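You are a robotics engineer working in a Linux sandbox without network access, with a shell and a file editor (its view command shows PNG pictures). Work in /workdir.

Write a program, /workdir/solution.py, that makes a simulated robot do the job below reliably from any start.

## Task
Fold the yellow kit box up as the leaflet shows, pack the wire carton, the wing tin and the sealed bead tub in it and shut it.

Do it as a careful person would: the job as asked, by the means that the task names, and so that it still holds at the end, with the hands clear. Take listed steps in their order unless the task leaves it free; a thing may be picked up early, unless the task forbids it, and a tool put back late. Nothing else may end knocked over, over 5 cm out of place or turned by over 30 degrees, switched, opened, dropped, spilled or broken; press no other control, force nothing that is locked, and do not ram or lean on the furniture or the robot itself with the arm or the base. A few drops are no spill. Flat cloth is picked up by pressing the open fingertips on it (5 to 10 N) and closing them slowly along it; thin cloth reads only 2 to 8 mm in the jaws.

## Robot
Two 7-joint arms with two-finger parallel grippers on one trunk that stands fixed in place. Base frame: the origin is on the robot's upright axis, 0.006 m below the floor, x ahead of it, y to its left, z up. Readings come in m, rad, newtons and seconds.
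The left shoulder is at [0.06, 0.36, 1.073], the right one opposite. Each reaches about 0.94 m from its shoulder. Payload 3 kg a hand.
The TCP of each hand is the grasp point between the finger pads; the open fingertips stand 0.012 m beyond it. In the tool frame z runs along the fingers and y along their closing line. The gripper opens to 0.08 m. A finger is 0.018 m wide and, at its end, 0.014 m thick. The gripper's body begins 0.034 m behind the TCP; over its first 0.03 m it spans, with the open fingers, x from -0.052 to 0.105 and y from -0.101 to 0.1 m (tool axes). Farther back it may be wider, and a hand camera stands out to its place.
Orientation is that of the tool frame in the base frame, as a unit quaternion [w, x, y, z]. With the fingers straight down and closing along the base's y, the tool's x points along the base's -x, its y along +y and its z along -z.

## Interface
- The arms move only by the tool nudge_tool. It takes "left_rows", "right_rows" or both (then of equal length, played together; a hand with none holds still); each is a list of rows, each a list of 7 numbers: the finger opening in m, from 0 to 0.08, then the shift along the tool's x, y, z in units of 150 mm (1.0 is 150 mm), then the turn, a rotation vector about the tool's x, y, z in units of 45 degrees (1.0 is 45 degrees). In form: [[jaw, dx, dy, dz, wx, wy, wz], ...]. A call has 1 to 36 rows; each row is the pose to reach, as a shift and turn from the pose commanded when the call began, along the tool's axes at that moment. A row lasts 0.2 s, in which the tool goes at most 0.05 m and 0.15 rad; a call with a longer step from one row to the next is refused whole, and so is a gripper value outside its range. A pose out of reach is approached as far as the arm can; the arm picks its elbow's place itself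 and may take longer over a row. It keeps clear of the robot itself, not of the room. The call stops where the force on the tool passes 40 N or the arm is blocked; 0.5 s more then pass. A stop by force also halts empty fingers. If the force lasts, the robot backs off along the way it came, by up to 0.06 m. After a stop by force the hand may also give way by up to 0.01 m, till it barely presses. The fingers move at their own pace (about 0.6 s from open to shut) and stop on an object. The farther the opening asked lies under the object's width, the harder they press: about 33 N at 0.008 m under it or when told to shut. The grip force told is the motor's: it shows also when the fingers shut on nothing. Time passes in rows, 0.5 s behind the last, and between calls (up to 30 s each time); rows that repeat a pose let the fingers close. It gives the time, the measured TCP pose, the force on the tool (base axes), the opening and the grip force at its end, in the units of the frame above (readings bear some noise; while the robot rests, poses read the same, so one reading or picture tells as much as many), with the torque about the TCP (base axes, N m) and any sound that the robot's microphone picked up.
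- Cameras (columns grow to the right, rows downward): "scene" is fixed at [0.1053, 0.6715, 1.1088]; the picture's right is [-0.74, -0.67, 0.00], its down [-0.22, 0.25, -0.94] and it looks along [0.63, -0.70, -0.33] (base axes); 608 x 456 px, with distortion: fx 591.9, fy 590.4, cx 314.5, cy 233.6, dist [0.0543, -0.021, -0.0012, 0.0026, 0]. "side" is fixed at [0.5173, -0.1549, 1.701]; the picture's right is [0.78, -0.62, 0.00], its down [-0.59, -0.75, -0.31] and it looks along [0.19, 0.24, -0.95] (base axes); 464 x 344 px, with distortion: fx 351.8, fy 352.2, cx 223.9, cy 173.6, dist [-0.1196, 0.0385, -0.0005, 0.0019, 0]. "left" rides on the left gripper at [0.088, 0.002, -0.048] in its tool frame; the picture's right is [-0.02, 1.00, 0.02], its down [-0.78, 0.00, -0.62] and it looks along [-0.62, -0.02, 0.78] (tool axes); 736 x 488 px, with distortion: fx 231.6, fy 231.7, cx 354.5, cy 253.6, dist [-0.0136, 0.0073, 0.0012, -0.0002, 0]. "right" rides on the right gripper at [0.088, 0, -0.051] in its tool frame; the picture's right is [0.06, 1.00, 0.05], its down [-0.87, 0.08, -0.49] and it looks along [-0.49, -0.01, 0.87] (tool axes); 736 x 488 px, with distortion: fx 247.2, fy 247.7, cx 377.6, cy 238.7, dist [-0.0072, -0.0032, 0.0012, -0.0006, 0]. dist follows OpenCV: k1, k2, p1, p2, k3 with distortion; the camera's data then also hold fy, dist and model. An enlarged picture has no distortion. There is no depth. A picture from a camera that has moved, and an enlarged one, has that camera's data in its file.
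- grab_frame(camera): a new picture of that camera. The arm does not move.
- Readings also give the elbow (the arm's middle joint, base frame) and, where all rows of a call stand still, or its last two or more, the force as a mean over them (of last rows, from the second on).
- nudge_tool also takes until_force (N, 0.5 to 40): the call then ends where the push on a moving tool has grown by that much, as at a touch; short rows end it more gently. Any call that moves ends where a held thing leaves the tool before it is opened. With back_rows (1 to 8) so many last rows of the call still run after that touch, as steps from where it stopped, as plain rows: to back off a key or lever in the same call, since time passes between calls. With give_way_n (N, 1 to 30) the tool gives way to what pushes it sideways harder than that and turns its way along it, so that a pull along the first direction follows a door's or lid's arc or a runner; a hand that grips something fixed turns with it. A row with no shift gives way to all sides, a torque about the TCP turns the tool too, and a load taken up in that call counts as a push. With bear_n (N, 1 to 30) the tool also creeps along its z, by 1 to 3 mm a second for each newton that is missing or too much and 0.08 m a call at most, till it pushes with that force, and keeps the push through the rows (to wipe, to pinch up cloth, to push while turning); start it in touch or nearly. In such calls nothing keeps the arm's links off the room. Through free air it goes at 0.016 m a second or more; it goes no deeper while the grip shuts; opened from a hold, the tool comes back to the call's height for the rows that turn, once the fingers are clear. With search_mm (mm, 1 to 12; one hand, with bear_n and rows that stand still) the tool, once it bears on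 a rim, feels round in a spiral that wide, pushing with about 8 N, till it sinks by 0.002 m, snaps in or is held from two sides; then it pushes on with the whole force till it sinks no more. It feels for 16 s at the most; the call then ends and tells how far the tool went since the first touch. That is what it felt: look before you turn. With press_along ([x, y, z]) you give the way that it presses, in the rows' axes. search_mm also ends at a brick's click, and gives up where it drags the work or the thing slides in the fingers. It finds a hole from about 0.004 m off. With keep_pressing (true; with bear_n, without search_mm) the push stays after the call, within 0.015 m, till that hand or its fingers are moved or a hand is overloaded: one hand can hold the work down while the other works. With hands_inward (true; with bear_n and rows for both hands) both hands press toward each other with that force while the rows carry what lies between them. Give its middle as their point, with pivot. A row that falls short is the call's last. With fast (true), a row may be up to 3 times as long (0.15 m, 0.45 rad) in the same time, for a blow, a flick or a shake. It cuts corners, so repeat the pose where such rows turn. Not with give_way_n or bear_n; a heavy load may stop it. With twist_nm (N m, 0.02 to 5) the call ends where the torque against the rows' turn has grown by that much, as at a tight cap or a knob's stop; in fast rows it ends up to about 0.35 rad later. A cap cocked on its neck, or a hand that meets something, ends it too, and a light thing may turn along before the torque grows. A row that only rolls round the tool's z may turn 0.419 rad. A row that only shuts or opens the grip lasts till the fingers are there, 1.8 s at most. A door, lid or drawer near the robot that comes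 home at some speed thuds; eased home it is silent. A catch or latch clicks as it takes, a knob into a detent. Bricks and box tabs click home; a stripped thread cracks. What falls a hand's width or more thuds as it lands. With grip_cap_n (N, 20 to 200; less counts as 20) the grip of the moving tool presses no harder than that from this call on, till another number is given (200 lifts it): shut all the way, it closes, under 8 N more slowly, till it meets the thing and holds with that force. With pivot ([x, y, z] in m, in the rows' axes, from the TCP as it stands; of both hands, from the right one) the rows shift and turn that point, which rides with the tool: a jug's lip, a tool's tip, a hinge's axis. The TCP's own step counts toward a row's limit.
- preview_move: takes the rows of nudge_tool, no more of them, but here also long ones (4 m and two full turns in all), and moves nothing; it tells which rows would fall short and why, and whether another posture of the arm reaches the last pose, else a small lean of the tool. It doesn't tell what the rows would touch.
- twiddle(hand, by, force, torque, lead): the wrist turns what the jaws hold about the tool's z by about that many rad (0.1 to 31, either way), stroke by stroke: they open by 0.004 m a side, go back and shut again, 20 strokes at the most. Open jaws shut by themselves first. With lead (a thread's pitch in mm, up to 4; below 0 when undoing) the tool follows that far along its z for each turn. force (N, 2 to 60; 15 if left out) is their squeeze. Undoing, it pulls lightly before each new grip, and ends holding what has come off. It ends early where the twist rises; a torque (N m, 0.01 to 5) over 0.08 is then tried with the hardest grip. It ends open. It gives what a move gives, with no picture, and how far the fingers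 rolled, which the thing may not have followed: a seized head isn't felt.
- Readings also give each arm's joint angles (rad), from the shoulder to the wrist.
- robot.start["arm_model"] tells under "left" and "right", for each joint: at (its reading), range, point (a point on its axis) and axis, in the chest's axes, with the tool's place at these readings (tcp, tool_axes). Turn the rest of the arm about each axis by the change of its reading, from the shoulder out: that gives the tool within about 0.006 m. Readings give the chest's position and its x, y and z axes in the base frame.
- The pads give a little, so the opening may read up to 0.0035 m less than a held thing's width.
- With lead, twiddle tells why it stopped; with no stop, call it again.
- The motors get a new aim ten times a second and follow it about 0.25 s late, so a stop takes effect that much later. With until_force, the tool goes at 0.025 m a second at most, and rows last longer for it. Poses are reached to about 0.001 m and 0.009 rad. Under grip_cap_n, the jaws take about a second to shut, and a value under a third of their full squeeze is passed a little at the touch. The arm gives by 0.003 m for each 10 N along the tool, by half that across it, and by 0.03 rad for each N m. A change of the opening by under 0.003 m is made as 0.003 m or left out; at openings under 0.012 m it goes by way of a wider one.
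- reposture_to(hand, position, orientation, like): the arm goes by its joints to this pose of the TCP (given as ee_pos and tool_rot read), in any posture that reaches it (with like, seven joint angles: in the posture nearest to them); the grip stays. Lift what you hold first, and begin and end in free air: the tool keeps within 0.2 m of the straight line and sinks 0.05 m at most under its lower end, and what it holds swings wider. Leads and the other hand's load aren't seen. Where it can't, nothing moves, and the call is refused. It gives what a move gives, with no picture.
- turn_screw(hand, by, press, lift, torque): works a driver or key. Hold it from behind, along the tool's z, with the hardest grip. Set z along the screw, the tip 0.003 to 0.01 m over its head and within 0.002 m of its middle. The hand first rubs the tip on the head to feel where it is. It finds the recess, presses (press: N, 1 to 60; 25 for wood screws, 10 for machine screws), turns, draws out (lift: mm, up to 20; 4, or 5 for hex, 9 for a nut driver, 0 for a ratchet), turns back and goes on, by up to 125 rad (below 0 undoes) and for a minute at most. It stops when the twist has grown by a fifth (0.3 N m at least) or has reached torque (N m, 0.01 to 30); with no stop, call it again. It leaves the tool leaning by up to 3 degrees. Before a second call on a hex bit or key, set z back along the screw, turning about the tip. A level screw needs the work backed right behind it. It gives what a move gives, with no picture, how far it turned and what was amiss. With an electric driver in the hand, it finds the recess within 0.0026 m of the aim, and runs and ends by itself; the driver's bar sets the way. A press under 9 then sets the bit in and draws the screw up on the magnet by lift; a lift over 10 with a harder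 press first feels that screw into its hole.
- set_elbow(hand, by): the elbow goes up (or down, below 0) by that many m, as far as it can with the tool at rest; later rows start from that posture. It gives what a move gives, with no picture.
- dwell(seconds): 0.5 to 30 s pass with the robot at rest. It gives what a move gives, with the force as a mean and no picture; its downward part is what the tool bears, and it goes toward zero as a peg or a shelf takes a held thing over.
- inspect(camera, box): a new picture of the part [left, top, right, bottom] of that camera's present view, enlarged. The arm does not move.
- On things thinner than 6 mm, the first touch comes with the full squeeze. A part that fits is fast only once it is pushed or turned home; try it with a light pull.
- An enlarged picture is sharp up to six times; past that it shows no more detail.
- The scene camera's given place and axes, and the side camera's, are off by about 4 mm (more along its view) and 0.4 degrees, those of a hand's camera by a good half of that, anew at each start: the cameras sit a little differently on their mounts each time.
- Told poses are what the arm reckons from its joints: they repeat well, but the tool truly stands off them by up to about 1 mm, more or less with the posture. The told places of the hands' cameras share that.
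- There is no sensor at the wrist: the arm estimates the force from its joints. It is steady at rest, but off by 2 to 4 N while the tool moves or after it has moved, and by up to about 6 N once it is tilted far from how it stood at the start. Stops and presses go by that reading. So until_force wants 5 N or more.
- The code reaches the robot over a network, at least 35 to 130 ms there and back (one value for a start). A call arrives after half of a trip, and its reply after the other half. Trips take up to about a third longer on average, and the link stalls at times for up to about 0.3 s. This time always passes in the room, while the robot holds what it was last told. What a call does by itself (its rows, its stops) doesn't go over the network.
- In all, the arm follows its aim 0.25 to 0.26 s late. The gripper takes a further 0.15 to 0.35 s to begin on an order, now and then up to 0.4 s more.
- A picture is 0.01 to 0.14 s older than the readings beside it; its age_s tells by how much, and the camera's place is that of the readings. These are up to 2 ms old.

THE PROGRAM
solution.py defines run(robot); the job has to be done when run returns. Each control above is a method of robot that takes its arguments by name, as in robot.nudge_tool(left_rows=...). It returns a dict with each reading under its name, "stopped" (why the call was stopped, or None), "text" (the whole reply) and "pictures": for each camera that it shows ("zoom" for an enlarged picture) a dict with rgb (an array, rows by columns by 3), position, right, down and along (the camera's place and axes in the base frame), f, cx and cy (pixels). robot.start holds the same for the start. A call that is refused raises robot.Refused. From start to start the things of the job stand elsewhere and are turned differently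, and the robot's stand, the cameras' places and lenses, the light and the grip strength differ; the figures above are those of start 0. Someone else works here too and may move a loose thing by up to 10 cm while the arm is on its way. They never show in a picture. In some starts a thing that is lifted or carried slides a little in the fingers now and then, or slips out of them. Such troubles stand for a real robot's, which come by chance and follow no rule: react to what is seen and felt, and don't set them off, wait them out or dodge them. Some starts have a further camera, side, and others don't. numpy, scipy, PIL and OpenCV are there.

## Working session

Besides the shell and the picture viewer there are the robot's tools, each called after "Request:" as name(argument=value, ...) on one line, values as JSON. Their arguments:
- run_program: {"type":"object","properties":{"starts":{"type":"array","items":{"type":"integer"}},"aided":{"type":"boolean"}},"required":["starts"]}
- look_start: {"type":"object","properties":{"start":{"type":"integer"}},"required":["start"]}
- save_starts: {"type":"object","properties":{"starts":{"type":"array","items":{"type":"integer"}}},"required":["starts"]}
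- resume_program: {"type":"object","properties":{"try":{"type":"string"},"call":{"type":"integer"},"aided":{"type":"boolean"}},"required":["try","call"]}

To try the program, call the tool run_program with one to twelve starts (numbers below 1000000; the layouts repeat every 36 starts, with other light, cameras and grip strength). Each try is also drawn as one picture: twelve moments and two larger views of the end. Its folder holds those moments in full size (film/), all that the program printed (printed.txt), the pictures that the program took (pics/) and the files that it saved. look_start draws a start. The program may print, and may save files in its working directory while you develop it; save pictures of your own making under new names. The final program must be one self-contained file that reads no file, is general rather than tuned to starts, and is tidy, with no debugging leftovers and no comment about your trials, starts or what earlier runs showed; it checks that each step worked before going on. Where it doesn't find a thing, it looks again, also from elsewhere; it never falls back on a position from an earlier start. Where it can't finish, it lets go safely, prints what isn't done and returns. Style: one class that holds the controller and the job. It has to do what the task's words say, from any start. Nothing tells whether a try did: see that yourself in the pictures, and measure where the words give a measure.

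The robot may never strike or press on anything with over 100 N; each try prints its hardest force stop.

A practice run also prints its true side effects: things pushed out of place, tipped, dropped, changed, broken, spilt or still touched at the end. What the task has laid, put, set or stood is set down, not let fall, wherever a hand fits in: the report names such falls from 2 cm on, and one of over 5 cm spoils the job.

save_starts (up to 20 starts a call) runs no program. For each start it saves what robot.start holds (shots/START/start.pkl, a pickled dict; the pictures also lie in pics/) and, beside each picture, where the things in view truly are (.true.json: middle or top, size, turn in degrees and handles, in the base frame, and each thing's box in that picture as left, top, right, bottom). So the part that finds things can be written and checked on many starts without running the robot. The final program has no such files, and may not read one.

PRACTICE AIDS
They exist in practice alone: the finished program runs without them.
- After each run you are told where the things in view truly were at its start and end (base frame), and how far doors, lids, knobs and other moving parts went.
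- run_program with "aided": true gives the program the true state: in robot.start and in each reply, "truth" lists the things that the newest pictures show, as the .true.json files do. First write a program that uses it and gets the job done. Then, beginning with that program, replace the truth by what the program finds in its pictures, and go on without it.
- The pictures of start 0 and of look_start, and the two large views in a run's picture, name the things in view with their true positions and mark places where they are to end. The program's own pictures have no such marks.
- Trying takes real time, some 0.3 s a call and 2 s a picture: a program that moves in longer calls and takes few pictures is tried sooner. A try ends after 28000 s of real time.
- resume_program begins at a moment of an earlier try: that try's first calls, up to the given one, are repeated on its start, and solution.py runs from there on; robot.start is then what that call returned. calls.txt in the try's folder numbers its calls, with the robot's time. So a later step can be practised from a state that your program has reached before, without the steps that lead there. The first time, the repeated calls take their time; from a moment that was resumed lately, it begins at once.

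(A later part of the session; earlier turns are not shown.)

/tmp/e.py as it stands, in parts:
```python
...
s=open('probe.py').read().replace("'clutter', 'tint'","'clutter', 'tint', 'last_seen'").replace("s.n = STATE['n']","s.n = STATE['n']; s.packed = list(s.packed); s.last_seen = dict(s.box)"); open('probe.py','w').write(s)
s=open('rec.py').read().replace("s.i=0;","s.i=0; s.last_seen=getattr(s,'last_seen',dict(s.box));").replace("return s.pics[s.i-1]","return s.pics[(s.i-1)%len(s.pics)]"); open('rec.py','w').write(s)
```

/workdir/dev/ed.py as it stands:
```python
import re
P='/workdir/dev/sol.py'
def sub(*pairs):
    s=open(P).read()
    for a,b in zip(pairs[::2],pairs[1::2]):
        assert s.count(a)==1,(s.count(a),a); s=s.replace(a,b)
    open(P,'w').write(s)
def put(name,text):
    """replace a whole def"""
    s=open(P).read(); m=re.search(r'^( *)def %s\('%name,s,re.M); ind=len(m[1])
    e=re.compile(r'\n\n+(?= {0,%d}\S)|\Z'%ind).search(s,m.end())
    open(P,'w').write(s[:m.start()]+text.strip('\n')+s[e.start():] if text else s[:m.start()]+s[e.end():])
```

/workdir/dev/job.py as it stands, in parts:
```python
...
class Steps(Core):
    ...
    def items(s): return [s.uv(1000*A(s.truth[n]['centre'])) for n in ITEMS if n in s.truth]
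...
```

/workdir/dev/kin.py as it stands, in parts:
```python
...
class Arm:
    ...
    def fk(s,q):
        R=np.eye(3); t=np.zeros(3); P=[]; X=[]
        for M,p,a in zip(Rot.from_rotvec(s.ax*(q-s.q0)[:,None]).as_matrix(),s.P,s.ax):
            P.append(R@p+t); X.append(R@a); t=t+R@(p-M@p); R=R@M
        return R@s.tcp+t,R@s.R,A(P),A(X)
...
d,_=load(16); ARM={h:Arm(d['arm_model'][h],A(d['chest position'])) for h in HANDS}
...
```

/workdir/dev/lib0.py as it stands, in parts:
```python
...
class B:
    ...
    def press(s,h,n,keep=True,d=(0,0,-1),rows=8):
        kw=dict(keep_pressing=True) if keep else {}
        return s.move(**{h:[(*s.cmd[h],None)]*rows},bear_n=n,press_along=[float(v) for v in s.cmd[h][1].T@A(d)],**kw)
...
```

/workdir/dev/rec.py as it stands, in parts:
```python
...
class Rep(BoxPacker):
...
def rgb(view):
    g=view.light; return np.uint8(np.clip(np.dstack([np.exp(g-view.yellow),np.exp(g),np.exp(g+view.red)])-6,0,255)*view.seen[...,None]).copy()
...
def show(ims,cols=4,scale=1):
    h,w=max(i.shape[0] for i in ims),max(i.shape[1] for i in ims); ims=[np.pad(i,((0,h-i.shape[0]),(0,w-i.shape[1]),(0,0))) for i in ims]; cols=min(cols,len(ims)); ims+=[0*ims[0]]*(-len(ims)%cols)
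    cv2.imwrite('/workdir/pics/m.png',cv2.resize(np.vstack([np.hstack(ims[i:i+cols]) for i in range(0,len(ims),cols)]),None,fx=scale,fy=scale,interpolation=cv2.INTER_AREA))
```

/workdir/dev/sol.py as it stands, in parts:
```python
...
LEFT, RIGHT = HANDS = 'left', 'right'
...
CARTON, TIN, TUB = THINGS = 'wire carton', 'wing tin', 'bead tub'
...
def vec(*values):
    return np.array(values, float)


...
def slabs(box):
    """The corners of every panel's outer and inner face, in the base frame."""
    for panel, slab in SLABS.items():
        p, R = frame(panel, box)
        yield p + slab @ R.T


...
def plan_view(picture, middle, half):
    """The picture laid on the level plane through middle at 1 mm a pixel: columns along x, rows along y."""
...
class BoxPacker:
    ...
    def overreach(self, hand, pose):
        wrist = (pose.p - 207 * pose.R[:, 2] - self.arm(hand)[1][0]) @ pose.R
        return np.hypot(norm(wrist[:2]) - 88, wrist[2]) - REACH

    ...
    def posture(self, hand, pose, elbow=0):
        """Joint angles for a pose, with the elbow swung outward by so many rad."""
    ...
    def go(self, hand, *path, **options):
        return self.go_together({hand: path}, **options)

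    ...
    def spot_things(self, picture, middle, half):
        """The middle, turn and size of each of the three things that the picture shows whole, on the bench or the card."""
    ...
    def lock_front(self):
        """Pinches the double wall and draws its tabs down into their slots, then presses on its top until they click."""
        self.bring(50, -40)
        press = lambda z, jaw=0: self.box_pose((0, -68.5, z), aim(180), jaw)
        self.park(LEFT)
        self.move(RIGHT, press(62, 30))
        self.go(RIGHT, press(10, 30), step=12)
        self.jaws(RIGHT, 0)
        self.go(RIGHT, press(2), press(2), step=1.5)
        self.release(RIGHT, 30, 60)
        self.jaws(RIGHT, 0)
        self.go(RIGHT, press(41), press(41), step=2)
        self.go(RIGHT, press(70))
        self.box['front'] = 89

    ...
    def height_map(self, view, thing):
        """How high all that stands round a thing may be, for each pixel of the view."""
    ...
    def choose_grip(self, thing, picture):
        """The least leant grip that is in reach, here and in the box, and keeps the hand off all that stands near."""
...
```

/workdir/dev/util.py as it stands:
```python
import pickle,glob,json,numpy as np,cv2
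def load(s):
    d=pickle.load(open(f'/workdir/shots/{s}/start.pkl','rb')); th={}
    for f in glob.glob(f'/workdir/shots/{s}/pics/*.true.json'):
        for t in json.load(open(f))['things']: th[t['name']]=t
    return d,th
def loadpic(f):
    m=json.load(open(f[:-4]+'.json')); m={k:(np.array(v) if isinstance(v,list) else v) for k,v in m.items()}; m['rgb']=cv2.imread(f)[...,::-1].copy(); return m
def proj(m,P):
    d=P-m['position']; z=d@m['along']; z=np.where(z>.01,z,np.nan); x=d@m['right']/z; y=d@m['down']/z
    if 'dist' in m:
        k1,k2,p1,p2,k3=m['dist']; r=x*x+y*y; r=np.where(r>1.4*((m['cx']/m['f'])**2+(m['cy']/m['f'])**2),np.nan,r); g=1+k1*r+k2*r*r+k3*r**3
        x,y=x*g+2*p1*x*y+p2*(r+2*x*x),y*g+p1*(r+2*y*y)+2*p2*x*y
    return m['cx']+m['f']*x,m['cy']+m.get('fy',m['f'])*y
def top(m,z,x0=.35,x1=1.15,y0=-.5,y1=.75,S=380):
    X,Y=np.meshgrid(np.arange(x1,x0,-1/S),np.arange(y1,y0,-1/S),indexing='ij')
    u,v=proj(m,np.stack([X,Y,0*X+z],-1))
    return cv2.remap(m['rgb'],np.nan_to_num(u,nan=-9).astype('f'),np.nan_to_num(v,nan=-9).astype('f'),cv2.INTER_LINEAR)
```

Request:
resume_program(try="067_start12", call=235, aided=true)

```text
start 12: the program ran to its end; ended at 570 s after 22 calls; force stops 0; side effects: none; picture: runs/068_start12/film.png
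truly, at the start (base frame, m): yellow kit box middle [0.701, 0.07, 0.743], turned 21.0 degrees; wire carton middle [0.639, -0.14, 0.75], turned 105.0 degrees; yellow kit box inside top [0.701, 0.072, 0.744], turned 21.0 degrees; wing tin middle [0.695, -0.225, 0.75], turned 57.0 degrees; sealed bead tub middle [0.831, -0.208, 0.751], turned 134.0 degrees; round punch middle [0.623, -0.342, 0.772], turned -85.0 degrees; yellow kit box left back ear middle [0.575, 0.121, 0.743], turned to 0.0 degrees (shut 90.0, open 0.0); round punch middle [0.669, -0.338, 0.772], turned -85.0 degrees; yellow kit box back wall middle [0.667, 0.158, 0.743], turned to -0.0 degrees (shut 90.0, open 0.0); yellow kit box left side middle [0.609, 0.034, 0.743], turned to 0.0 degrees (shut 90.0, open 0.0); yellow kit box left lid wing middle [0.551, 0.211, 0.743], turned to 0.0 degrees (shut 90.0, open 0.0); yellow kit box lid middle [0.635, 0.241, 0.743], turned to -0.0 degrees (shut 90.0, open 0.0); round punch middle [0.716, -0.334, 0.772], turned -85.0 degrees; yellow kit box right back ear middle [0.759, 0.193, 0.743], turned to 0.0 degrees (shut 90.0, open 0.0); yellow kit box left front ear middle [0.644, -0.056, 0.743], turned to -0.0 degrees (shut 90.0, open 0.0); yellow kit box right side middle [0.794, 0.106, 0.743], turned to -0.0 degrees (shut 90.0, open 0.0)
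truly, at the end (base frame, m): yellow kit box middle [0.618, 0.025, 0.743], turned -46.0 degrees; wire carton middle [0.639, -0.14, 0.75], turned 105.0 degrees; yellow kit box inside top [0.619, 0.026, 0.745], turned -46.0 degrees; wing tin middle [0.695, -0.225, 0.75], turned 57.0 degrees; sealed bead tub middle [0.831, -0.208, 0.751], turned 134.0 degrees; yellow kit box left back ear middle [0.63, 0.109, 0.766], turned to 92.8 degrees (shut 90.0, open 0.0); yellow kit box right back ear middle [0.701, 0.035, 0.766], turned to 94.1 degrees (shut 90.0, open 0.0); yellow kit box wall top middle [0.569, -0.023, 0.789], turned to 81.0 degrees (shut 90.0, open 0.0); yellow kit box left side middle [0.564, 0.08, 0.766], turned to 88.8 degrees (shut 90.0, open 0.0); yellow kit box right side middle [0.672, -0.03, 0.766], turned to 88.8 degrees (shut 90.0, open 0.0); yellow kit box inner wall middle [0.572, -0.02, 0.767], turned to 98.0 degrees (shut 90.0, open 0.0); yellow kit box back wall middle [0.685, 0.091, 0.743], turned to -0.0 degrees (shut 90.0, open 0.0); yellow kit box front wall middle [0.567, -0.025, 0.766], turned to 89.4 degrees (shut 90.0, open 0.0); yellow kit box left front ear middle [0.535, 0.012, 0.766], turned to 89.6 degrees (shut 90.0, open 0.0); yellow kit box lid middle [0.749, 0.153, 0.743], turned to 0.0 degrees (shut 90.0, open 0.0); round punch middle [0.623, -0.342, 0.772], turned -85.0 degrees
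truly, parts that move: yellow kit box left back ear turns from 90 (shut) to 0 (open) degrees: 0 at the start, 0 to 156.8 on the way, 92.8 at the end; yellow kit box back wall turns from 90 (shut) to 0 (open) degrees: -0 at the start, -1.5 to 0.2 on the way, -0 at the end; yellow kit box left side turns from 90 (shut) to 0 (open) degrees: 0 at the start, 0 to 119.8 on the way, 88.8 at the end; yellow kit box left lid wing turns from 90 (shut) to 0 (open) degrees: 0 at the start, 0 to 0.1 on the way, 0.1 at the end; yellow kit box lid turns from 90 (shut) to 0 (open) degrees: -0 at the start, -0.6 to -0 on the way, 0 at the end; yellow kit box right back ear turns from 90 (shut) to 0 (open) degrees: 0 at the start, 0 to 159.3 on the way, 94.1 at the end; yellow kit box left front ear turns from 90 (shut) to 0 (open) degrees: -0 at the start, -0 to 144.3 on the way, 89.6 at the end; yellow kit box right side turns from 90 (shut) to 0 (open) degrees: -0 at the start, -0 to 134.3 on the way, 88.8 at the end
```

```bash
cd /workdir && r=$(ls runs | tail -1); echo $r; cut -c1-150 runs/$r/full.txt | head -20; cut -c1-140 runs/$r/q.txt | sed -n 5,12p; tail -3 runs/$r/log.txt
```

```text
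068_start12
236 lock_front:716 park l F1 o80.0  x=618 y=26 z=741 ya=-46 rbe=94 lbe=93 to=70 ri=88 le=88 in=108 fr=90 rfe=90 lfe=90
237 lock_front:717 move r F3 o30.2 e0  
238 lock_front:717 move r F2 o30.2  
239 lock_front:717 move r F3 o30.2 e0  
240 lock_front:718 go r F1 o30.2 e0  
241 lock_front:719 jaws r F1 o9.2 g35 e0  to=73
242 lock_front:720 go r F17 o9.2 g35 e8  
243 lock_front:721 release r F2 o30.2 e8  in=104
244 lock_front:721 release r F3 o30.2 e1  
245 lock_front:722 jaws r F2 o0.0 e0  
246 lock_front:723 go r F15 o0.0 e7 heard: click, click to=81 in=98
247 lock_front:724 go r F2 o0.0 e0  
248 look:1033 look r F2 o0.0 e1  
249 look:1033 look r F2 o0.0  
250 look:1033 look l F1 o80.0  
251 look:1033 look l F1 o80.0 e1  
252 look:1033 look   
253 look:1033 look l F1 o80.0  
254 look:1033 look l F1 o80.0 e0  
255 look:1033 look   
240 ('right', [0.6, 0.68, -0.01, 1.95, 0.01, 0.51, 1.37], [570.0, -22.0, 765.0], [-0.2, 0.0, -0.8])
241 ('right', [0.6, 0.68, -0.01, 1.95, 0.01, 0.51, 1.37], [569.0, -22.0, 764.0], [-0.2, 0.2, -0.7])
242 ('right', [0.6, 0.68, -0.01, 1.95, 0.01, 0.51, 1.37], [570.0, -22.0, 764.0], [-4.1, -3.2, 15.7])
243 ('right', [0.6, 0.68, -0.02, 1.95, 0.01, 0.51, 1.37], [570.0, -22.0, 764.0], [-0.2, -0.6, -1.5])
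244 ('right', [0.61, 0.57, -0.02, 1.98, 0.01, 0.59, 1.37], [569.0, -22.0, 816.0], [-0.8, -1.8, -2.0])
245 ('right', [0.6, 0.57, -0.02, 1.98, 0.01, 0.59, 1.37], [569.0, -22.0, 816.0], [-0.6, -1.1, -1.4])
246 ('right', [0.6, 0.6, -0.02, 1.97, 0.02, 0.56, 1.37], [570.0, -22.0, 803.0], [-3.8, -4.4, 13.9])
247 ('right', [0.61, 0.55, -0.02, 1.98, 0.02, 0.61, 1.37], [569.0, -22.0, 824.0], [0.4, -1.6, -0.3])
 255 look 618,25,-46 err 0.1 0.2 0.3
END 255 t=569
  x=618 y=25 z=741 ya=-46 rbe=94 lbe=93 to=81 ri=89 le=89 in=98 fr=89 rfe=90 lfe=90
```

```bash
cd /workdir/dev && python3 - <<'E'
from ed import *
sub("        self.go(RIGHT, press(2), press(2), step=1.5)\n","",
"Pinches the double wall and draws its tabs down into their slots, then presses on its top until they click.","Pinches the double wall so that its tabs drop into their slots, then presses on its top until they click.")
E
cd ..; dev/B
```

```text
(no output)
```

Request:
run_program(starts=[12,14,15,17,18,19], aided=true)

```text
start 12: the program ran to its end; ended at 1109 s after 526 calls; force stops 0; side effects: none; picture: runs/069_start12/film.png
truly, at the start (base frame, m): yellow kit box middle [0.701, 0.07, 0.743], turned 21.0 degrees; wire carton middle [0.639, -0.14, 0.75], turned 105.0 degrees; yellow kit box inside top [0.701, 0.072, 0.744], turned 21.0 degrees; wing tin middle [0.695, -0.225, 0.75], turned 57.0 degrees; sealed bead tub middle [0.831, -0.208, 0.751], turned 134.0 degrees; round punch middle [0.623, -0.342, 0.772], turned -85.0 degrees; yellow kit box left back ear middle [0.575, 0.121, 0.743], turned to 0.0 degrees (shut 90.0, open 0.0); round punch middle [0.669, -0.338, 0.772], turned -85.0 degrees; yellow kit box back wall middle [0.667, 0.158, 0.743], turned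 to -0.0 degrees (shut 90.0, open 0.0); yellow kit box left side middle [0.609, 0.034, 0.743], turned to 0.0 degrees (shut 90.0, open 0.0); yellow kit box left lid wing middle [0.551, 0.211, 0.743], turned to 0.0 degrees (shut 90.0, open 0.0); yellow kit box lid middle [0.635, 0.241, 0.743], turned to -0.0 degrees (shut 90.0, open 0.0); round punch middle [0.716, -0.334, 0.772], turned -85.0 degrees; yellow kit box right back ear middle [0.759, 0.193, 0.743], turned to 0.0 degrees (shut 90.0, open 0.0); yellow kit box left front ear middle [0.644, -0.056, 0.743], turned to -0.0 degrees (shut 90.0, open 0.0); yellow kit box right side middle [0.794, 0.106, 0.743], turned to -0.0 degrees (shut 90.0, open 0.0)
truly, at the end (base frame, m): yellow kit box middle [0.645, 0.011, 0.743], turned 61.0 degrees; yellow kit box inside top [0.644, 0.012, 0.744], turned 61.0 degrees; yellow kit box right lid wing middle [0.676, 0.076, 0.77], turned to 91.1 degrees (shut 90.0, open 0.0); yellow kit box right side middle [0.682, 0.078, 0.766], turned to 89.3 degrees (shut 90.0, open 0.0); yellow kit box right back ear middle [0.61, 0.089, 0.766], turned to 89.5 degrees (shut 90.0, open 0.0); yellow kit box lid middle [0.639, 0.014, 0.787], turned to 93.4 degrees (shut 90.0, open 0.0); yellow kit box wall top middle [0.706, -0.022, 0.789], turned to 81.9 degrees (shut 90.0, open 0.0); yellow kit box lid flap middle [0.698, -0.018, 0.768], turned to 86.1 degrees (shut 90.0, open 0.0); yellow kit box inner wall middle [0.702, -0.02, 0.767], turned to 97.1 degrees (shut 90.0, open 0.0); yellow kit box front wall middle [0.708, -0.024, 0.766], turned to 89.4 degrees (shut 90.0, open 0.0); yellow kit box back wall middle [0.582, 0.046, 0.766], turned to 87.2 degrees (shut 90.0, open 0.0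); yellow kit box left side middle [0.609, -0.056, 0.766], turned to 90.4 degrees (shut 90.0, open 0.0); round punch middle [0.623, -0.342, 0.772], turned -85.0 degrees; round punch middle [0.669, -0.338, 0.772], turned -85.0 degrees; round punch middle [0.716, -0.334, 0.772], turned -85.0 degrees; box leaflet middle [1.033, 0.021, 0.874], turned -89.0 degrees
truly, parts that move: yellow kit box left back ear turns from 90 (shut) to 0 (open) degrees: 0 at the start, 0 to 157.3 on the way, 89.4 at the end; yellow kit box back wall turns from 90 (shut) to 0 (open) degrees: -0 at the start, -1.6 to 90.7 on the way, 87.2 at the end; yellow kit box left side turns from 90 (shut) to 0 (open) degrees: 0 at the start, 0 to 120.3 on the way, 90.4 at the end; yellow kit box left lid wing turns from 90 (shut) to 0 (open) degrees: 0 at the start, -1.4 to 158.1 on the way, 93.5 at the end; yellow kit box lid turns from 90 (shut) to 0 (open) degrees: -0 at the start, -2.6 to 93.4 on the way, 93.4 at the end; yellow kit box right back ear turns from 90 (shut) to 0 (open) degrees: 0 at the start, 0 to 160.9 on the way, 89.5 at the end; yellow kit box left front ear turns from 90 (shut) to 0 (open) degrees: -0 at the start, -0 to 144.8 on the way, 89.6 at the end; yellow kit box right side turns from 90 (shut) to 0 (open) degrees: -0 at the start, -0 to 134.4 on the way, 89.3 at the end

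start 14: the program ran to its end; ended at 1185 s after 584 calls; force stops 0; side effects: none; picture: runs/069_start14/film.png
truly, at the start (base frame, m): yellow kit box middle [0.725, 0.122, 0.741], turned -6.0 degrees; wire carton middle [0.566, -0.061, 0.749], turned 166.0 degrees; yellow kit box inside top [0.725, 0.124, 0.743], turned -6.0 degrees; wing tin middle [0.706, -0.162, 0.749], turned -88.0 degrees; sealed bead tub middle [0.632, -0.086, 0.75], turned 163.0 degrees; round punch middle [0.555, -0.224, 0.771], turned -96.0 degrees; round punch middle [0.603, -0.229, 0.771], turned -96.0 degrees; round punch middle [0.65, -0.235, 0.771], turned -96.0 degrees; guide plate middle [0.535, -0.415, 0.746], turned -101.0 degrees; round punch middle [0.697, -0.24, 0.771], turned -96.0 degrees; punch stand middle [0.674, -0.237, 0.748], turned -96.0 degrees; yellow kit box left side middle [0.626, 0.133, 0.741], turned to -0.0 degrees (shut 90.0, open 0.0); yellow kit box left back ear middle [0.637, 0.226, 0.741], turned to 0.0 degrees (shut 90.0, open 0.0); cutter die middle [0.645, -0.41, 0.764], turned -99.0 degrees; yellow kit box left front ear middle [0.615, 0.037, 0.741], turned to -0.0 degrees (shut 90.0, open 0.0); round punch middle [0.745, -0.246, 0.771], turned -96.0 degrees
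truly, at the end (base frame, m): yellow kit box middle [0.617, 0.041, 0.741], turned 61.0 degrees; yellow kit box inside top [0.616, 0.042, 0.743], turned 61.0 degrees; yellow kit box right side middle [0.654, 0.108, 0.764], turned to 89.5 degrees (shut 90.0, open 0.0); yellow kit box right lid wing middle [0.647, 0.105, 0.768], turned to 95.9 degrees (shut 90.0, open 0.0); yellow kit box lid middle [0.611, 0.044, 0.784], turned to 94.3 degrees (shut 90.0, open 0.0); yellow kit box wall top middle [0.677, 0.008, 0.787], turned to 83.5 degrees (shut 90.0, open 0.0); yellow kit box lid flap middle [0.67, 0.012, 0.764], turned to 85.3 degrees (shut 90.0, open 0.0); yellow kit box inner wall middle [0.674, 0.01, 0.765], turned to 95.5 degrees (shut 90.0, open 0.0); yellow kit box front wall middle [0.68, 0.006, 0.764], turned to 89.4 degrees (shut 90.0, open 0.0); yellow kit box back wall middle [0.554, 0.076, 0.764], turned to 87.3 degrees (shut 90.0, open 0.0); yellow kit box left lid wing middle [0.579, -0.018, 0.767], turned to 95.3 degrees (shut 90.0, open 0.0); yellow kit box left back ear middle [0.533, 0.03, 0.763], turned to 89.4 degrees (shut 90.0, open 0.0); yellow kit box left side middle [0.58, -0.026, 0.764], turned to 91.0 degrees (shut 90.0, open 0.0); round punch middle [0.555, -0.224, 0.771], turned -96.0 degrees; round punch middle [0.603, -0.229, 0.771], turned -96.0 degrees; guide plate middle [0.535, -0.415, 0.746], turned -101.0 degrees
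truly, parts that move: yellow kit box left side turns from 90 (shut) to 0 (open) degrees: -0 at the start, -0 to 119.9 on the way, 91 at the end; yellow kit box left back ear turns from 90 (shut) to 0 (open) degrees: 0 at the start, 0 to 155.5 on the way, 89.4 at the end; yellow kit box left front ear turns from 90 (shut) to 0 (open) degrees: -0 at the start, -0 to 146.8 on the way, 89.6 at the end; yellow kit box back wall turns from 90 (shut) to 0 (open) degrees: -0 at the start, -1.6 to 90.7 on the way, 87.3 at the end; yellow kit box right side turns from 90 (shut) to 0 (open) degrees: -0 at the start, -0 to 135.3 on the way, 89.5 at the end; yellow kit box right back ear turns from 90 (shut) to 0 (open) degrees: 0 at the start, -1.1 to 160.7 on the way, 89.5 at the end; yellow kit box front wall turns from 90 (shut) to 0 (open) degrees: -0 at the start, -0.7 to 91.4 on the way, 89.4 at the end; yellow kit box lid turns from 90 (shut) to 0 (open) degrees: 0 at the start, -2.4 to 94.3 on the way, 94.3 at the end

start 15: the program ran to its end; ended at 907 s after 474 calls; force stops 0; side effects: none; picture: runs/069_start15/film.png
truly, at the start (base frame, m): yellow kit box middle [0.709, 0.189, 0.735], turned 10.0 degrees; wire carton middle [0.742, -0.027, 0.743], turned -109.0 degrees; yellow kit box inside top [0.709, 0.191, 0.737], turned 10.0 degrees; wing tin middle [0.835, -0.024, 0.743], turned 77.0 degrees; sealed bead tub middle [0.622, -0.038, 0.744], turned -22.0 degrees; round punch middle [0.626, -0.12, 0.765], turned -86.0 degrees; round punch middle [0.675, -0.116, 0.765], turned -86.0 degrees; yellow kit box left lid wing middle [0.589, 0.357, 0.735], turned to 0.0 degrees (shut 90.0, open 0.0); round punch middle [0.723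, -0.113, 0.765], turned -86.0 degrees; yellow kit box left back ear middle [0.596, 0.264, 0.735], turned to 0.0 degrees (shut 90.0, open 0.0); round punch middle [0.771, -0.109, 0.765], turned -86.0 degrees; punch stand middle [0.747, -0.111, 0.742], turned -86.0 degrees; guide plate middle [0.652, -0.339, 0.741], turned -89.0 degrees; yellow kit box left side middle [0.612, 0.172, 0.735], turned to -0.0 degrees (shut 90.0, open 0.0); cutter die middle [0.751, -0.286, 0.758], turned -80.0 degrees; yellow kit box lid middle [0.677, 0.37, 0.735], turned to 0.0 degrees (shut 90.0, open 0.0)
truly, at the end (base frame, m): yellow kit box middle [0.616, 0.122, 0.735], turned 66.0 degrees; wire carton middle [0.595, 0.154, 0.746], turned -24.0 degrees; yellow kit box inside top [0.615, 0.123, 0.737], turned 66.0 degrees; wing tin middle [0.835, -0.024, 0.743], turned 77.0 degrees; sealed bead tub middle [0.648, 0.133, 0.747], turned -166.0 degrees; yellow kit box right lid wing middle [0.506, 0.269, 0.808], turned to 0.2 degrees (shut 90.0, open 0.0); yellow kit box lid flap middle [0.424, 0.208, 0.866], turned to 45.9 degrees (shut 90.0, open 0.0); yellow kit box lid middle [0.472, 0.187, 0.806], turned to 0.1 degrees (shut 90.0, open 0.0); round punch middle [0.626, -0.12, 0.765], turned -86.0 degrees; guide plate middle [0.652, -0.339, 0.741], turned -89.0 degrees; yellow kit box right back ear middle [0.577, 0.196, 0.758], turned to 95.3 degrees (shut 90.0, open 0.0); round punch middle [0.675, -0.116, 0.765], turned -86.0 degrees; yellow kit box back wall middle [0.535, 0.159, 0.75], turned to 39.0 degrees (shut 90.0, open 0.0); yellow kit box right side middle [0.648, 0.192, 0.758], turned to 89.0 degrees (shut 90.0, open 0.0); yellow kit box left lid wing middle [0.434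, 0.106, 0.808], turned to 0.2 degrees (shut 90.0, open 0.0); cutter die middle [0.751, -0.286, 0.758], turned -80.0 degrees
truly, parts that move: yellow kit box left lid wing turns from 90 (shut) to 0 (open) degrees: 0 at the start, 0 to 0.2 on the way, 0.2 at the end; yellow kit box left back ear turns from 90 (shut) to 0 (open) degrees: 0 at the start, 0 to 156.8 on the way, 92.2 at the end; yellow kit box left side turns from 90 (shut) to 0 (open) degrees: -0 at the start, -0 to 119.8 on the way, 89.9 at the end; yellow kit box lid turns from 90 (shut) to 0 (open) degrees: 0 at the start, -2.6 to 11 on the way, 0.1 at the end; yellow kit box back wall turns from 90 (shut) to 0 (open) degrees: -0 at the start, -1.5 to 40 on the way, 39 at the end; yellow kit box lid flap turns from 90 (shut) to 0 (open) degrees: 0 at the start, -2.8 to 50.7 on the way, 45.9 at the end; yellow kit box right side turns from 90 (shut) to 0 (open) degrees: -0 at the start, -0 to 134.1 on the way, 89 at the end; yellow kit box right back ear turns from 90 (shut) to 0 (open) degrees: 0 at the start, 0 to 161.4 on the way, 95.3 at the end
Not done: pack the wing tin, and all after it (reposture_to was refused: it found no way there; nothing moved).

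start 17: the program ran to its end; ended at 1222 s after 598 calls; force stops 0; side effects: none; picture: runs/069_start17/film.png
truly, at the start (base frame, m): yellow kit box middle [0.735, 0.202, 0.75], turned 12.0 degrees; wire carton middle [0.83, -0.07, 0.758], turned 96.0 degrees; yellow kit box inside top [0.735, 0.204, 0.751], turned 12.0 degrees; wing tin middle [0.7, -0.063, 0.757], turned -176.0 degrees; sealed bead tub middle [0.602, -0.049, 0.759], turned 102.0 degrees; yellow kit box left lid wing middle [0.609, 0.365, 0.75], turned to 0.0 degrees (shut 90.0, open 0.0); yellow kit box left back ear middle [0.619, 0.273, 0.75], turned to 0.0 degrees (shut 90.0, open 0.0); round punch middle [0.627, -0.194, 0.78], turned -87.0 degrees; round punch middle [0.675, -0.192, 0.78], turned -87.0 degrees; yellow kit box left side middle [0.639, 0.181, 0.75], turned to -0.0 degrees (shut 90.0, open 0.0); yellow kit box lid middle [0.696, 0.381, 0.75], turned to 0.0 degrees (shut 90.0, open 0.0); round punch middle [0.724, -0.189, 0.78], turned -87.0 degrees; yellow kit box back wall middle [0.715, 0.294, 0.75], turned to -0.0 degrees (shut 90.0, open 0.0); yellow kit box lid flap middle [0.678, 0.464, 0.75], turned to 0.0 degrees (shut 90.0, open 0.0); round punch middle [0.772, -0.186, 0.78], turned -87.0 degrees; punch stand middle [0.748, -0.187, 0.757], turned -87.0 degrees
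truly, at the end (base frame, m): yellow kit box middle [0.619, 0.074, 0.75], turned 61.0 degrees; yellow kit box inside top [0.618, 0.075, 0.751], turned 61.0 degrees; yellow kit box right side middle [0.656, 0.141, 0.773], turned to 89.3 degrees (shut 90.0, open 0.0); yellow kit box right lid wing middle [0.649, 0.138, 0.777], turned to 95.8 degrees (shut 90.0, open 0.0); yellow kit box right back ear middle [0.584, 0.152, 0.773], turned to 89.5 degrees (shut 90.0, open 0.0); yellow kit box lid middle [0.613, 0.077, 0.794], turned to 93.5 degrees (shut 90.0, open 0.0); yellow kit box wall top middle [0.679, 0.041, 0.796], turned to 82.3 degrees (shut 90.0, open 0.0); yellow kit box lid flap middle [0.672, 0.045, 0.775], turned to 86.1 degrees (shut 90.0, open 0.0); yellow kit box inner wall middle [0.676, 0.043, 0.774], turned to 96.7 degrees (shut 90.0, open 0.0); yellow kit box front wall middle [0.682, 0.04, 0.773], turned to 89.4 degrees (shut 90.0, open 0.0); yellow kit box back wall middle [0.555, 0.109, 0.773], turned to 87.3 degrees (shut 90.0, open 0.0); yellow kit box left lid wing middle [0.581, 0.014, 0.777], turned to 95.3 degrees (shut 90.0, open 0.0); yellow kit box left side middle [0.583, 0.007, 0.773], turned to 90.8 degrees (shut 90.0, open 0.0); round punch middle [0.627, -0.194, 0.78], turned -87.0 degrees; round punch middle [0.675, -0.192, 0.78], turned -87.0 degrees; box leaflet middle [0.995, 0.272, 0.881], turned -84.0 degrees
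truly, parts that move: yellow kit box left lid wing turns from 90 (shut) to 0 (open) degrees: 0 at the start, -1.3 to 160.2 on the way, 95.3 at the end; yellow kit box left back ear turns from 90 (shut) to 0 (open) degrees: 0 at the start, 0 to 158.5 on the way, 89.4 at the end; yellow kit box left side turns from 90 (shut) to 0 (open) degrees: -0 at the start, -0 to 121.4 on the way, 90.8 at the end; yellow kit box lid turns from 90 (shut) to 0 (open) degrees: 0 at the start, -2.4 to 93.5 on the way, 93.5 at the end; yellow kit box back wall turns from 90 (shut) to 0 (open) degrees: -0 at the start, -1.4 to 90.7 on the way, 87.3 at the end; yellow kit box lid flap turns from 90 (shut) to 0 (open) degrees: 0 at the start, -2.8 to 91.4 on the way, 86.1 at the end; yellow kit box right side turns from 90 (shut) to 0 (open) degrees: -0 at the start, -0 to 134.3 on the way, 89.3 at the end; yellow kit box right back ear turns from 90 (shut) to 0 (open) degrees: 0 at the start, 0 to 161.8 on the way, 89.5 at the end

start 18: the program ran to its end; ended at 1120 s after 567 calls; force stops 0; side effects: none; picture: runs/069_start18/film.png
truly, at the start (base frame, m): yellow kit box middle [0.677, -0.111, 0.737], turned 12.0 degrees; wire carton middle [0.822, -0.301, 0.745], turned 165.0 degrees; yellow kit box inside top [0.677, -0.109, 0.739], turned 12.0 degrees; wing tin middle [0.548, -0.238, 0.744], turned -90.0 degrees; sealed bead tub middle [0.751, -0.293, 0.745], turned -23.0 degrees; round punch middle [0.588, -0.35, 0.766], turned -96.0 degrees; yellow kit box left lid wing middle [0.55, 0.052, 0.737], turned to 0.0 degrees (shut 90.0, open 0.0); yellow kit box lid middle [0.638, 0.068, 0.737], turned to -0.0 degrees (shut 90.0, open 0.0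); yellow kit box back wall middle [0.657, -0.019, 0.737], turned to -0.0 degrees (shut 90.0, open 0.0); yellow kit box left back ear middle [0.56, -0.041, 0.737], turned to 0.0 degrees (shut 90.0, open 0.0); round punch middle [0.634, -0.355, 0.766], turned -96.0 degrees; yellow kit box lid flap middle [0.619, 0.15, 0.737], turned to 0.0 degrees (shut 90.0, open 0.0); guide plate middle [0.602, -0.533, 0.743], turned -79.0 degrees; yellow kit box right lid wing middle [0.724, 0.09, 0.737], turned to 0.0 degrees (shut 90.0, open 0.0); yellow kit box left side middle [0.58, -0.132, 0.737], turned to 0.0 degrees (shut 90.0, open 0.0); yellow kit box right back ear middle [0.754, 0.002, 0.737], turned to 0.0 degrees (shut 90.0, open 0.0)
truly, at the end (base frame, m): yellow kit box middle [0.628, 0.011, 0.737], turned 61.0 degrees; yellow kit box inside top [0.626, 0.011, 0.739], turned 61.0 degrees; yellow kit box right lid wing middle [0.658, 0.075, 0.765], turned to 94.7 degrees (shut 90.0, open 0.0); yellow kit box right side middle [0.665, 0.078, 0.76], turned to 89.2 degrees (shut 90.0, open 0.0); yellow kit box right back ear middle [0.592, 0.088, 0.76], turned to 89.5 degrees (shut 90.0, open 0.0); yellow kit box lid middle [0.621, 0.014, 0.782], turned to 93.0 degrees (shut 90.0, open 0.0); yellow kit box wall top middle [0.688, -0.022, 0.783], turned to 82.3 degrees (shut 90.0, open 0.0); yellow kit box lid flap middle [0.681, -0.018, 0.764], turned to 86.6 degrees (shut 90.0, open 0.0); yellow kit box inner wall middle [0.685, -0.021, 0.761], turned to 96.7 degrees (shut 90.0, open 0.0); yellow kit box front wall middle [0.691, -0.024, 0.76], turned to 89.4 degrees (shut 90.0, open 0.0); yellow kit box back wall middle [0.564, 0.045, 0.76], turned to 87.2 degrees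 (shut 90.0, open 0.0); yellow kit box left lid wing middle [0.59, -0.049, 0.765], turned to 95.3 degrees (shut 90.0, open 0.0); yellow kit box left side middle [0.591, -0.056, 0.76], turned to 90.4 degrees (shut 90.0, open 0.0); round punch middle [0.588, -0.35, 0.766], turned -96.0 degrees; round punch middle [0.634, -0.355, 0.766], turned -96.0 degrees; round punch middle [0.681, -0.36, 0.766], turned -96.0 degrees
truly, parts that move: yellow kit box left lid wing turns from 90 (shut) to 0 (open) degrees: 0 at the start, -1.2 to 160.7 on the way, 95.3 at the end; yellow kit box lid turns from 90 (shut) to 0 (open) degrees: -0 at the start, -2.3 to 93 on the way, 93 at the end; yellow kit box back wall turns from 90 (shut) to 0 (open) degrees: -0 at the start, -1.6 to 90.7 on the way, 87.2 at the end; yellow kit box left back ear turns from 90 (shut) to 0 (open) degrees: 0 at the start, 0 to 155.2 on the way, 89.4 at the end; yellow kit box lid flap turns from 90 (shut) to 0 (open) degrees: 0 at the start, -2.5 to 91.3 on the way, 86.6 at the end; yellow kit box right lid wing turns from 90 (shut) to 0 (open) degrees: 0 at the start, -0.3 to 161.3 on the way, 94.7 at the end; yellow kit box left side turns from 90 (shut) to 0 (open) degrees: 0 at the start, 0 to 119.9 on the way, 90.4 at the end; yellow kit box right back ear turns from 90 (shut) to 0 (open) degrees: 0 at the start, 0 to 159.6 on the way, 89.5 at the end

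start 19: the program ran to its end; ended at 1138 s after 582 calls; force stops 0; side effects: none; picture: runs/069_start19/film.png
truly, at the start (base frame, m): yellow kit box middle [0.718, 0.16, 0.746], turned 13.0 degrees; wire carton middle [0.673, -0.134, 0.753], turned -178.0 degrees; yellow kit box inside top [0.718, 0.161, 0.747], turned 13.0 degrees; wing tin middle [0.773, -0.107, 0.752], turned 165.0 degrees; sealed bead tub middle [0.648, -0.053, 0.754], turned -70.0 degrees; round punch middle [0.613, -0.218, 0.773], turned -89.0 degrees; round punch middle [0.658, -0.217, 0.773], turned -89.0 degrees; round punch middle [0.703, -0.216, 0.773], turned -89.0 degrees; round punch middle [0.747, -0.215, 0.773], turned -89.0 degrees; punch stand middle [0.725, -0.215, 0.752], turned -89.0 degrees; round punch middle [0.792, -0.214, 0.773], turned -89.0 degrees; guide plate middle [0.602, -0.389, 0.751], turned -80.0 degrees; yellow kit box left lid wing middle [0.591, 0.322, 0.746], turned to 0.0 degrees (shut 90.0, open 0.0); cutter die middle [0.705, -0.4, 0.768], turned -79.0 degrees; yellow kit box lid middle [0.678, 0.339, 0.746], turned to 0.0 degrees (shut 90.0, open 0.0); yellow kit box lid flap middle [0.66, 0.421, 0.746], turned to 0.0 degrees (shut 90.0, open 0.0)
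truly, at the end (base frame, m): yellow kit box middle [0.617, 0.047, 0.746], turned 61.0 degrees; yellow kit box inside top [0.615, 0.048, 0.747], turned 61.0 degrees; yellow kit box right lid wing middle [0.647, 0.111, 0.774], turned to 94.5 degrees (shut 90.0, open 0.0); yellow kit box right side middle [0.654, 0.115, 0.768], turned to 89.1 degrees (shut 90.0, open 0.0); yellow kit box lid middle [0.611, 0.051, 0.791], turned to 92.6 degrees (shut 90.0, open 0.0); yellow kit box wall top middle [0.677, 0.015, 0.791], turned to 80.7 degrees (shut 90.0, open 0.0); yellow kit box lid flap middle [0.67, 0.018, 0.773], turned to 86.9 degrees (shut 90.0, open 0.0); yellow kit box inner wall middle [0.674, 0.016, 0.769], turned to 98.2 degrees (shut 90.0, open 0.0); yellow kit box front wall middle [0.68, 0.013, 0.768], turned to 89.4 degrees (shut 90.0, open 0.0); yellow kit box back wall middle [0.553, 0.082, 0.768], turned to 87.2 degrees (shut 90.0, open 0.0); yellow kit box left lid wing middle [0.579, -0.013, 0.774], turned to 93.1 degrees (shut 90.0, open 0.0); yellow kit box left side middle [0.58, -0.019, 0.768], turned to 91.3 degrees (shut 90.0, open 0.0); round punch middle [0.613, -0.218, 0.773], turned -89.0 degrees; box leaflet middle [0.969, 0.202, 0.877], turned -87.0 degrees; guide plate middle [0.602, -0.389, 0.751], turned -80.0 degrees; round punch middle [0.658, -0.217, 0.773], turned -89.0 degrees
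truly, parts that move: yellow kit box left lid wing turns from 90 (shut) to 0 (open) degrees: 0 at the start, -1.5 to 156.8 on the way, 93.1 at the end; yellow kit box lid turns from 90 (shut) to 0 (open) degrees: 0 at the start, -2.2 to 92.6 on the way, 92.6 at the end; yellow kit box lid flap turns from 90 (shut) to 0 (open) degrees: 0 at the start, -2.6 to 91.3 on the way, 86.9 at the end; yellow kit box left back ear turns from 90 (shut) to 0 (open) degrees: 0 at the start, 0 to 156.4 on the way, 89.4 at the end; yellow kit box back wall turns from 90 (shut) to 0 (open) degrees: -0 at the start, -1.2 to 90.7 on the way, 87.2 at the end; yellow kit box right side turns from 90 (shut) to 0 (open) degrees: -0 at the start, -0 to 134.2 on the way, 89.1 at the end; yellow kit box left side turns from 90 (shut) to 0 (open) degrees: -0 at the start, -0 to 120.6 on the way, 91.3 at the end; yellow kit box right back ear turns from 90 (shut) to 0 (open) degrees: 0 at the start, 0 to 159.3 on the way, 89.4 at the end
```

```bash
cd /workdir; dev/S '069*' | grep -v -E 'click, click|pack:8.. go . F[0-9] .* touch|^== ' | cut -c1-230
```

```text
# 069_start12
 ! 224 roll_front:706 go r F1 o18.2 e1 the held thing left the tool
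 ! 448 fold_wings:768 go r F7 o15.2 e3 the held thing left the tool
END 524 t=1108
  x=645 y=11 z=741 ya=61 lbe=89 ba=87 le=90 lw=94 li=93 rbe=90 lfe=90 ri=89 fr=89 to=82 rfe=90 in=97 rw=91 fl=86
# 069_start14
 323 look 570,102,21 err -0.7 4.0 -0.1 ba=40/39 fl=46/46
 394 spot carton [0.7 6.3] 0 [-0. -0.] tin [0.1 1.7] 0 [1. 2.]
 473 look 615,13,66 err -3.1 2.2 0.0 ba=38/36
 ! 495 fold_wings:768 go l F3 o14.9 e2 the held thing left the tool
END 582 t=1184
  x=617 y=41 z=740 ya=61 le=91 lbe=89 lfe=90 ba=87 ri=90 rbe=90 fr=89 li=94 to=84 rfe=90 in=96 lw=95 rw=96 fl=85
# 069_start15
412 pack:851 hover:835 reposture_to was refused: it found no way there; nothing moved
 SETBACK 412 ['pack:851', 'hover:835'] reposture_to was refused: it found no way there; nothing moved
434 pack:851 hover:835 reposture_to was refused: it found no way there; nothing moved
 SETBACK 434 ['pack:851', 'hover:835'] reposture_to was refused: it found no way there; nothing moved
456 pack:851 hover:835 reposture_to was refused: it found no way there; nothing moved
 SETBACK 456 ['pack:851', 'hover:835'] reposture_to was refused: it found no way there; nothing moved
END 472 t=906
  x=616 y=122 z=734 ya=66 lbe=92 le=90 ba=39 fl=46 ri=89 rbe=95 fr=89 to=81 lfe=90 rfe=90 in=98
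# 069_start17
 ! 247 roll_front:706 go r F1 o17.5 e1 the held thing left the tool
END 596 t=1221
  x=619 y=74 z=748 ya=61 lw=95 lbe=89 le=91 li=94 ba=87 fl=86 ri=89 rbe=90 fr=89 to=82 rw=96 rfe=90 lfe=90 in=97
# 069_start18
 ! 247 roll_front:706 go r F1 o17.9 e2 the held thing left the tool
 ! 248 roll_front:706 go r F2 o17.9 e1 the held thing left the tool
 343 spot
 354 spot
 358 spot
END 565 t=1120
  x=628 y=11 z=736 ya=61 lw=95 li=93 ba=87 lbe=89 fl=87 rw=95 le=90 rbe=90 lfe=90 ri=89 fr=89 to=82 rfe=90 in=97
# 069_start19
 422 spot
 ! 501 fold_wings:766 go r F4 o30.3 e7 the held thing left the tool
 ! 504 fold_wings:768 go r F4 o14.6 e1 the held thing left the tool
END 580 t=1137
  x=617 y=47 z=744 ya=61 lw=93 li=93 fl=87 lbe=89 ba=87 ri=89 le=91 rbe=89 fr=89 to=81 rw=94 rfe=90 lfe=90 in=98
```

```bash
cd /workdir && cp dev/sol.py dev/sol_069.py; dev/F 069_start15 404 413 q | cut -c1-150; ls runs/069_start15/pics | grep -E '^4[0-9][0-9]_right.png' | head -20 | tr '\n' ' '; ls runs/069_start15/*.pkl | grep _40; cat > dev/t12.py <<'E'
from rec import *
import kin,json
from util import load
class Rob: start=load(16)[0]
r=Rep('/workdir/runs/069_start15/spot_407.pkl'); r.robot=Rob
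r.things.update(r.spot_things(r.pics[-1],*r.d['args']))
h,pose,slot=r.choose_grip(TIN,r.pics[-1]); print(h,pose,slot,r.things[TIN])
top=max(s[...,2].max() for s in slabs(r.box))+62
for z in (pose.p[2],pose.p[2]+58,top):
    P=pose._replace(p=vec(*pose.p[:2],z)); q=r.posture(h,P); t,M,*_=kin.ARM[h].fk(q); print(z,r.overreach(h,P),q,norm(t-P.p))
print(kin.ARM[h].lo,kin.ARM[h].hi)
E
cd dev; python3 t12.py
```

```text
404
405 ('right', [0.39, 0.97, 0.03, 0.97, -0.03, 0.91, -1.15], [831.0, -27.0, 948.0], [0.9, 1.4, -1.8])
406 ('right', [0.39, 0.99, 0.03, 0.97, -0.04, 0.88, -1.15], [832.0, -27.0, 935.0], [1.0, 1.5, -1.1])
407 ('right', [0.39, 0.99, 0.03, 0.97, -0.04, 0.88, -1.15], [832.0, -27.0, 934.0], [1.3, 1.5, -1.4])
408
409 ('right', [0.39, 0.97, 0.04, 0.97, -0.04, 0.91, -1.15], [831.0, -27.0, 948.0], [0.9, 1.0, -2.9])
410 ('right', [0.26, -0.17, -0.05, 2.51, -0.01, 0.8, -0.84], [500.0, -269.0, 984.0], [1.7, 0.7, 0.5])
411 ('left', [-0.01, -0.2, -0.06, 2.54, -0.01, 0.8, -1.11], [500.0, 391.0, 984.0], [0.2, -0.2, 1.0])
413 ('left', [-0.01, -0.2, -0.06, 2.54, -0.01, 0.8, -1.11], [500.0, 391.0, 984.0], [0.2, 0.0, 1.0])
417_right.png 421_right.png 425_right.png 451_right.png 455_right.png 474_right.png 478_right.png 497_right.png runs/069_start15/look_400.pkl
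runs/069_start15/spot_404.pkl
runs/069_start15/state_400.pklTraceback (most recent call last):
  File "/workdir/dev/t12.py", line 5, in <module>
    r=Rep('/workdir/runs/069_start15/spot_407.pkl'); r.robot=Rob
  File "/workdir/dev/rec.py", line 7, in __init__
    s.d=d=pickle.load(open(f,'rb')); vars(s).update(d[which]); s.pose={h:Pose(*p) for h,p in zip(HANDS,d[which]['pose'])}
                      ~~~~^^^^^^^^
FileNotFoundError: [Errno 2] No such file or directory: '/workdir/runs/069_start15/spot_407.pkl'
```

```bash
cd /workdir/dev && sed -i 's/spot_407/spot_404/' t12.py && python3 t12.py
```

```text
left Pose(p=array([834.3, -23.7, 753.1]), R=array([[-0.2, -1. ,  0.1],
       [-0.9,  0.2, -0.3],
       [ 0.2, -0.1, -1. ]]), jaw=np.float64(56.48727035522461)) (np.float64(-33.29818534851074), -4, 180) (array([834.8, -25.6, 734.4]), 76.60750579833984, array([55.4, 40.5]))
753.1289518991746 51.88249686745257 [0.4 1.5 0.2 0.5 0.1 0.9 1.7] 25.598775444939122
811.1289518991746 43.61635456163731 [0.4 1.4 0.2 0.5 0.1 1.  1.7] 18.43653355299292
948.9463680657631 41.91698751410195 [0.4 1.2 0.1 0.5 0.1 1.2 1.7] 15.993646297819318
[-2.9 -1.7 -2.9  0.1 -2.9 -0.6 -3.6] [2.9 1.7 2.9 3.  2.9 3.1 2.1]
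```

```bash
cd /workdir/dev && cat > t12.py <<'E'
from rec import *
import kin,json
from util import load
class Rob: start=load(16)[0]
r=Rep('/workdir/runs/069_start15/spot_404.pkl'); r.robot=Rob
r.things.update(r.spot_things(r.pics[-1],*r.d['args']))
v=plan_view(r.pics[-1],r.things[TIN][0],150); H=r.height_map(v,TIN)
show([rgb(v),np.dstack([np.uint8(H*3)]*3)],2,1.6)
for k,o in r.items.items(): print(k,o['centre'],o['size'])
E
python3 t12.py
```

```text
wire carton [0.595, 0.154, 0.746] [0.047, 0.047, 0.019]Traceback (most recent call last):
  File "/workdir/dev/t12.py", line 9, in <module>
    for k,o in r.items.items(): print(k,o['centre'],o['size'])
                                        ~^^^^^^^^^^
KeyError: 'centre'
```

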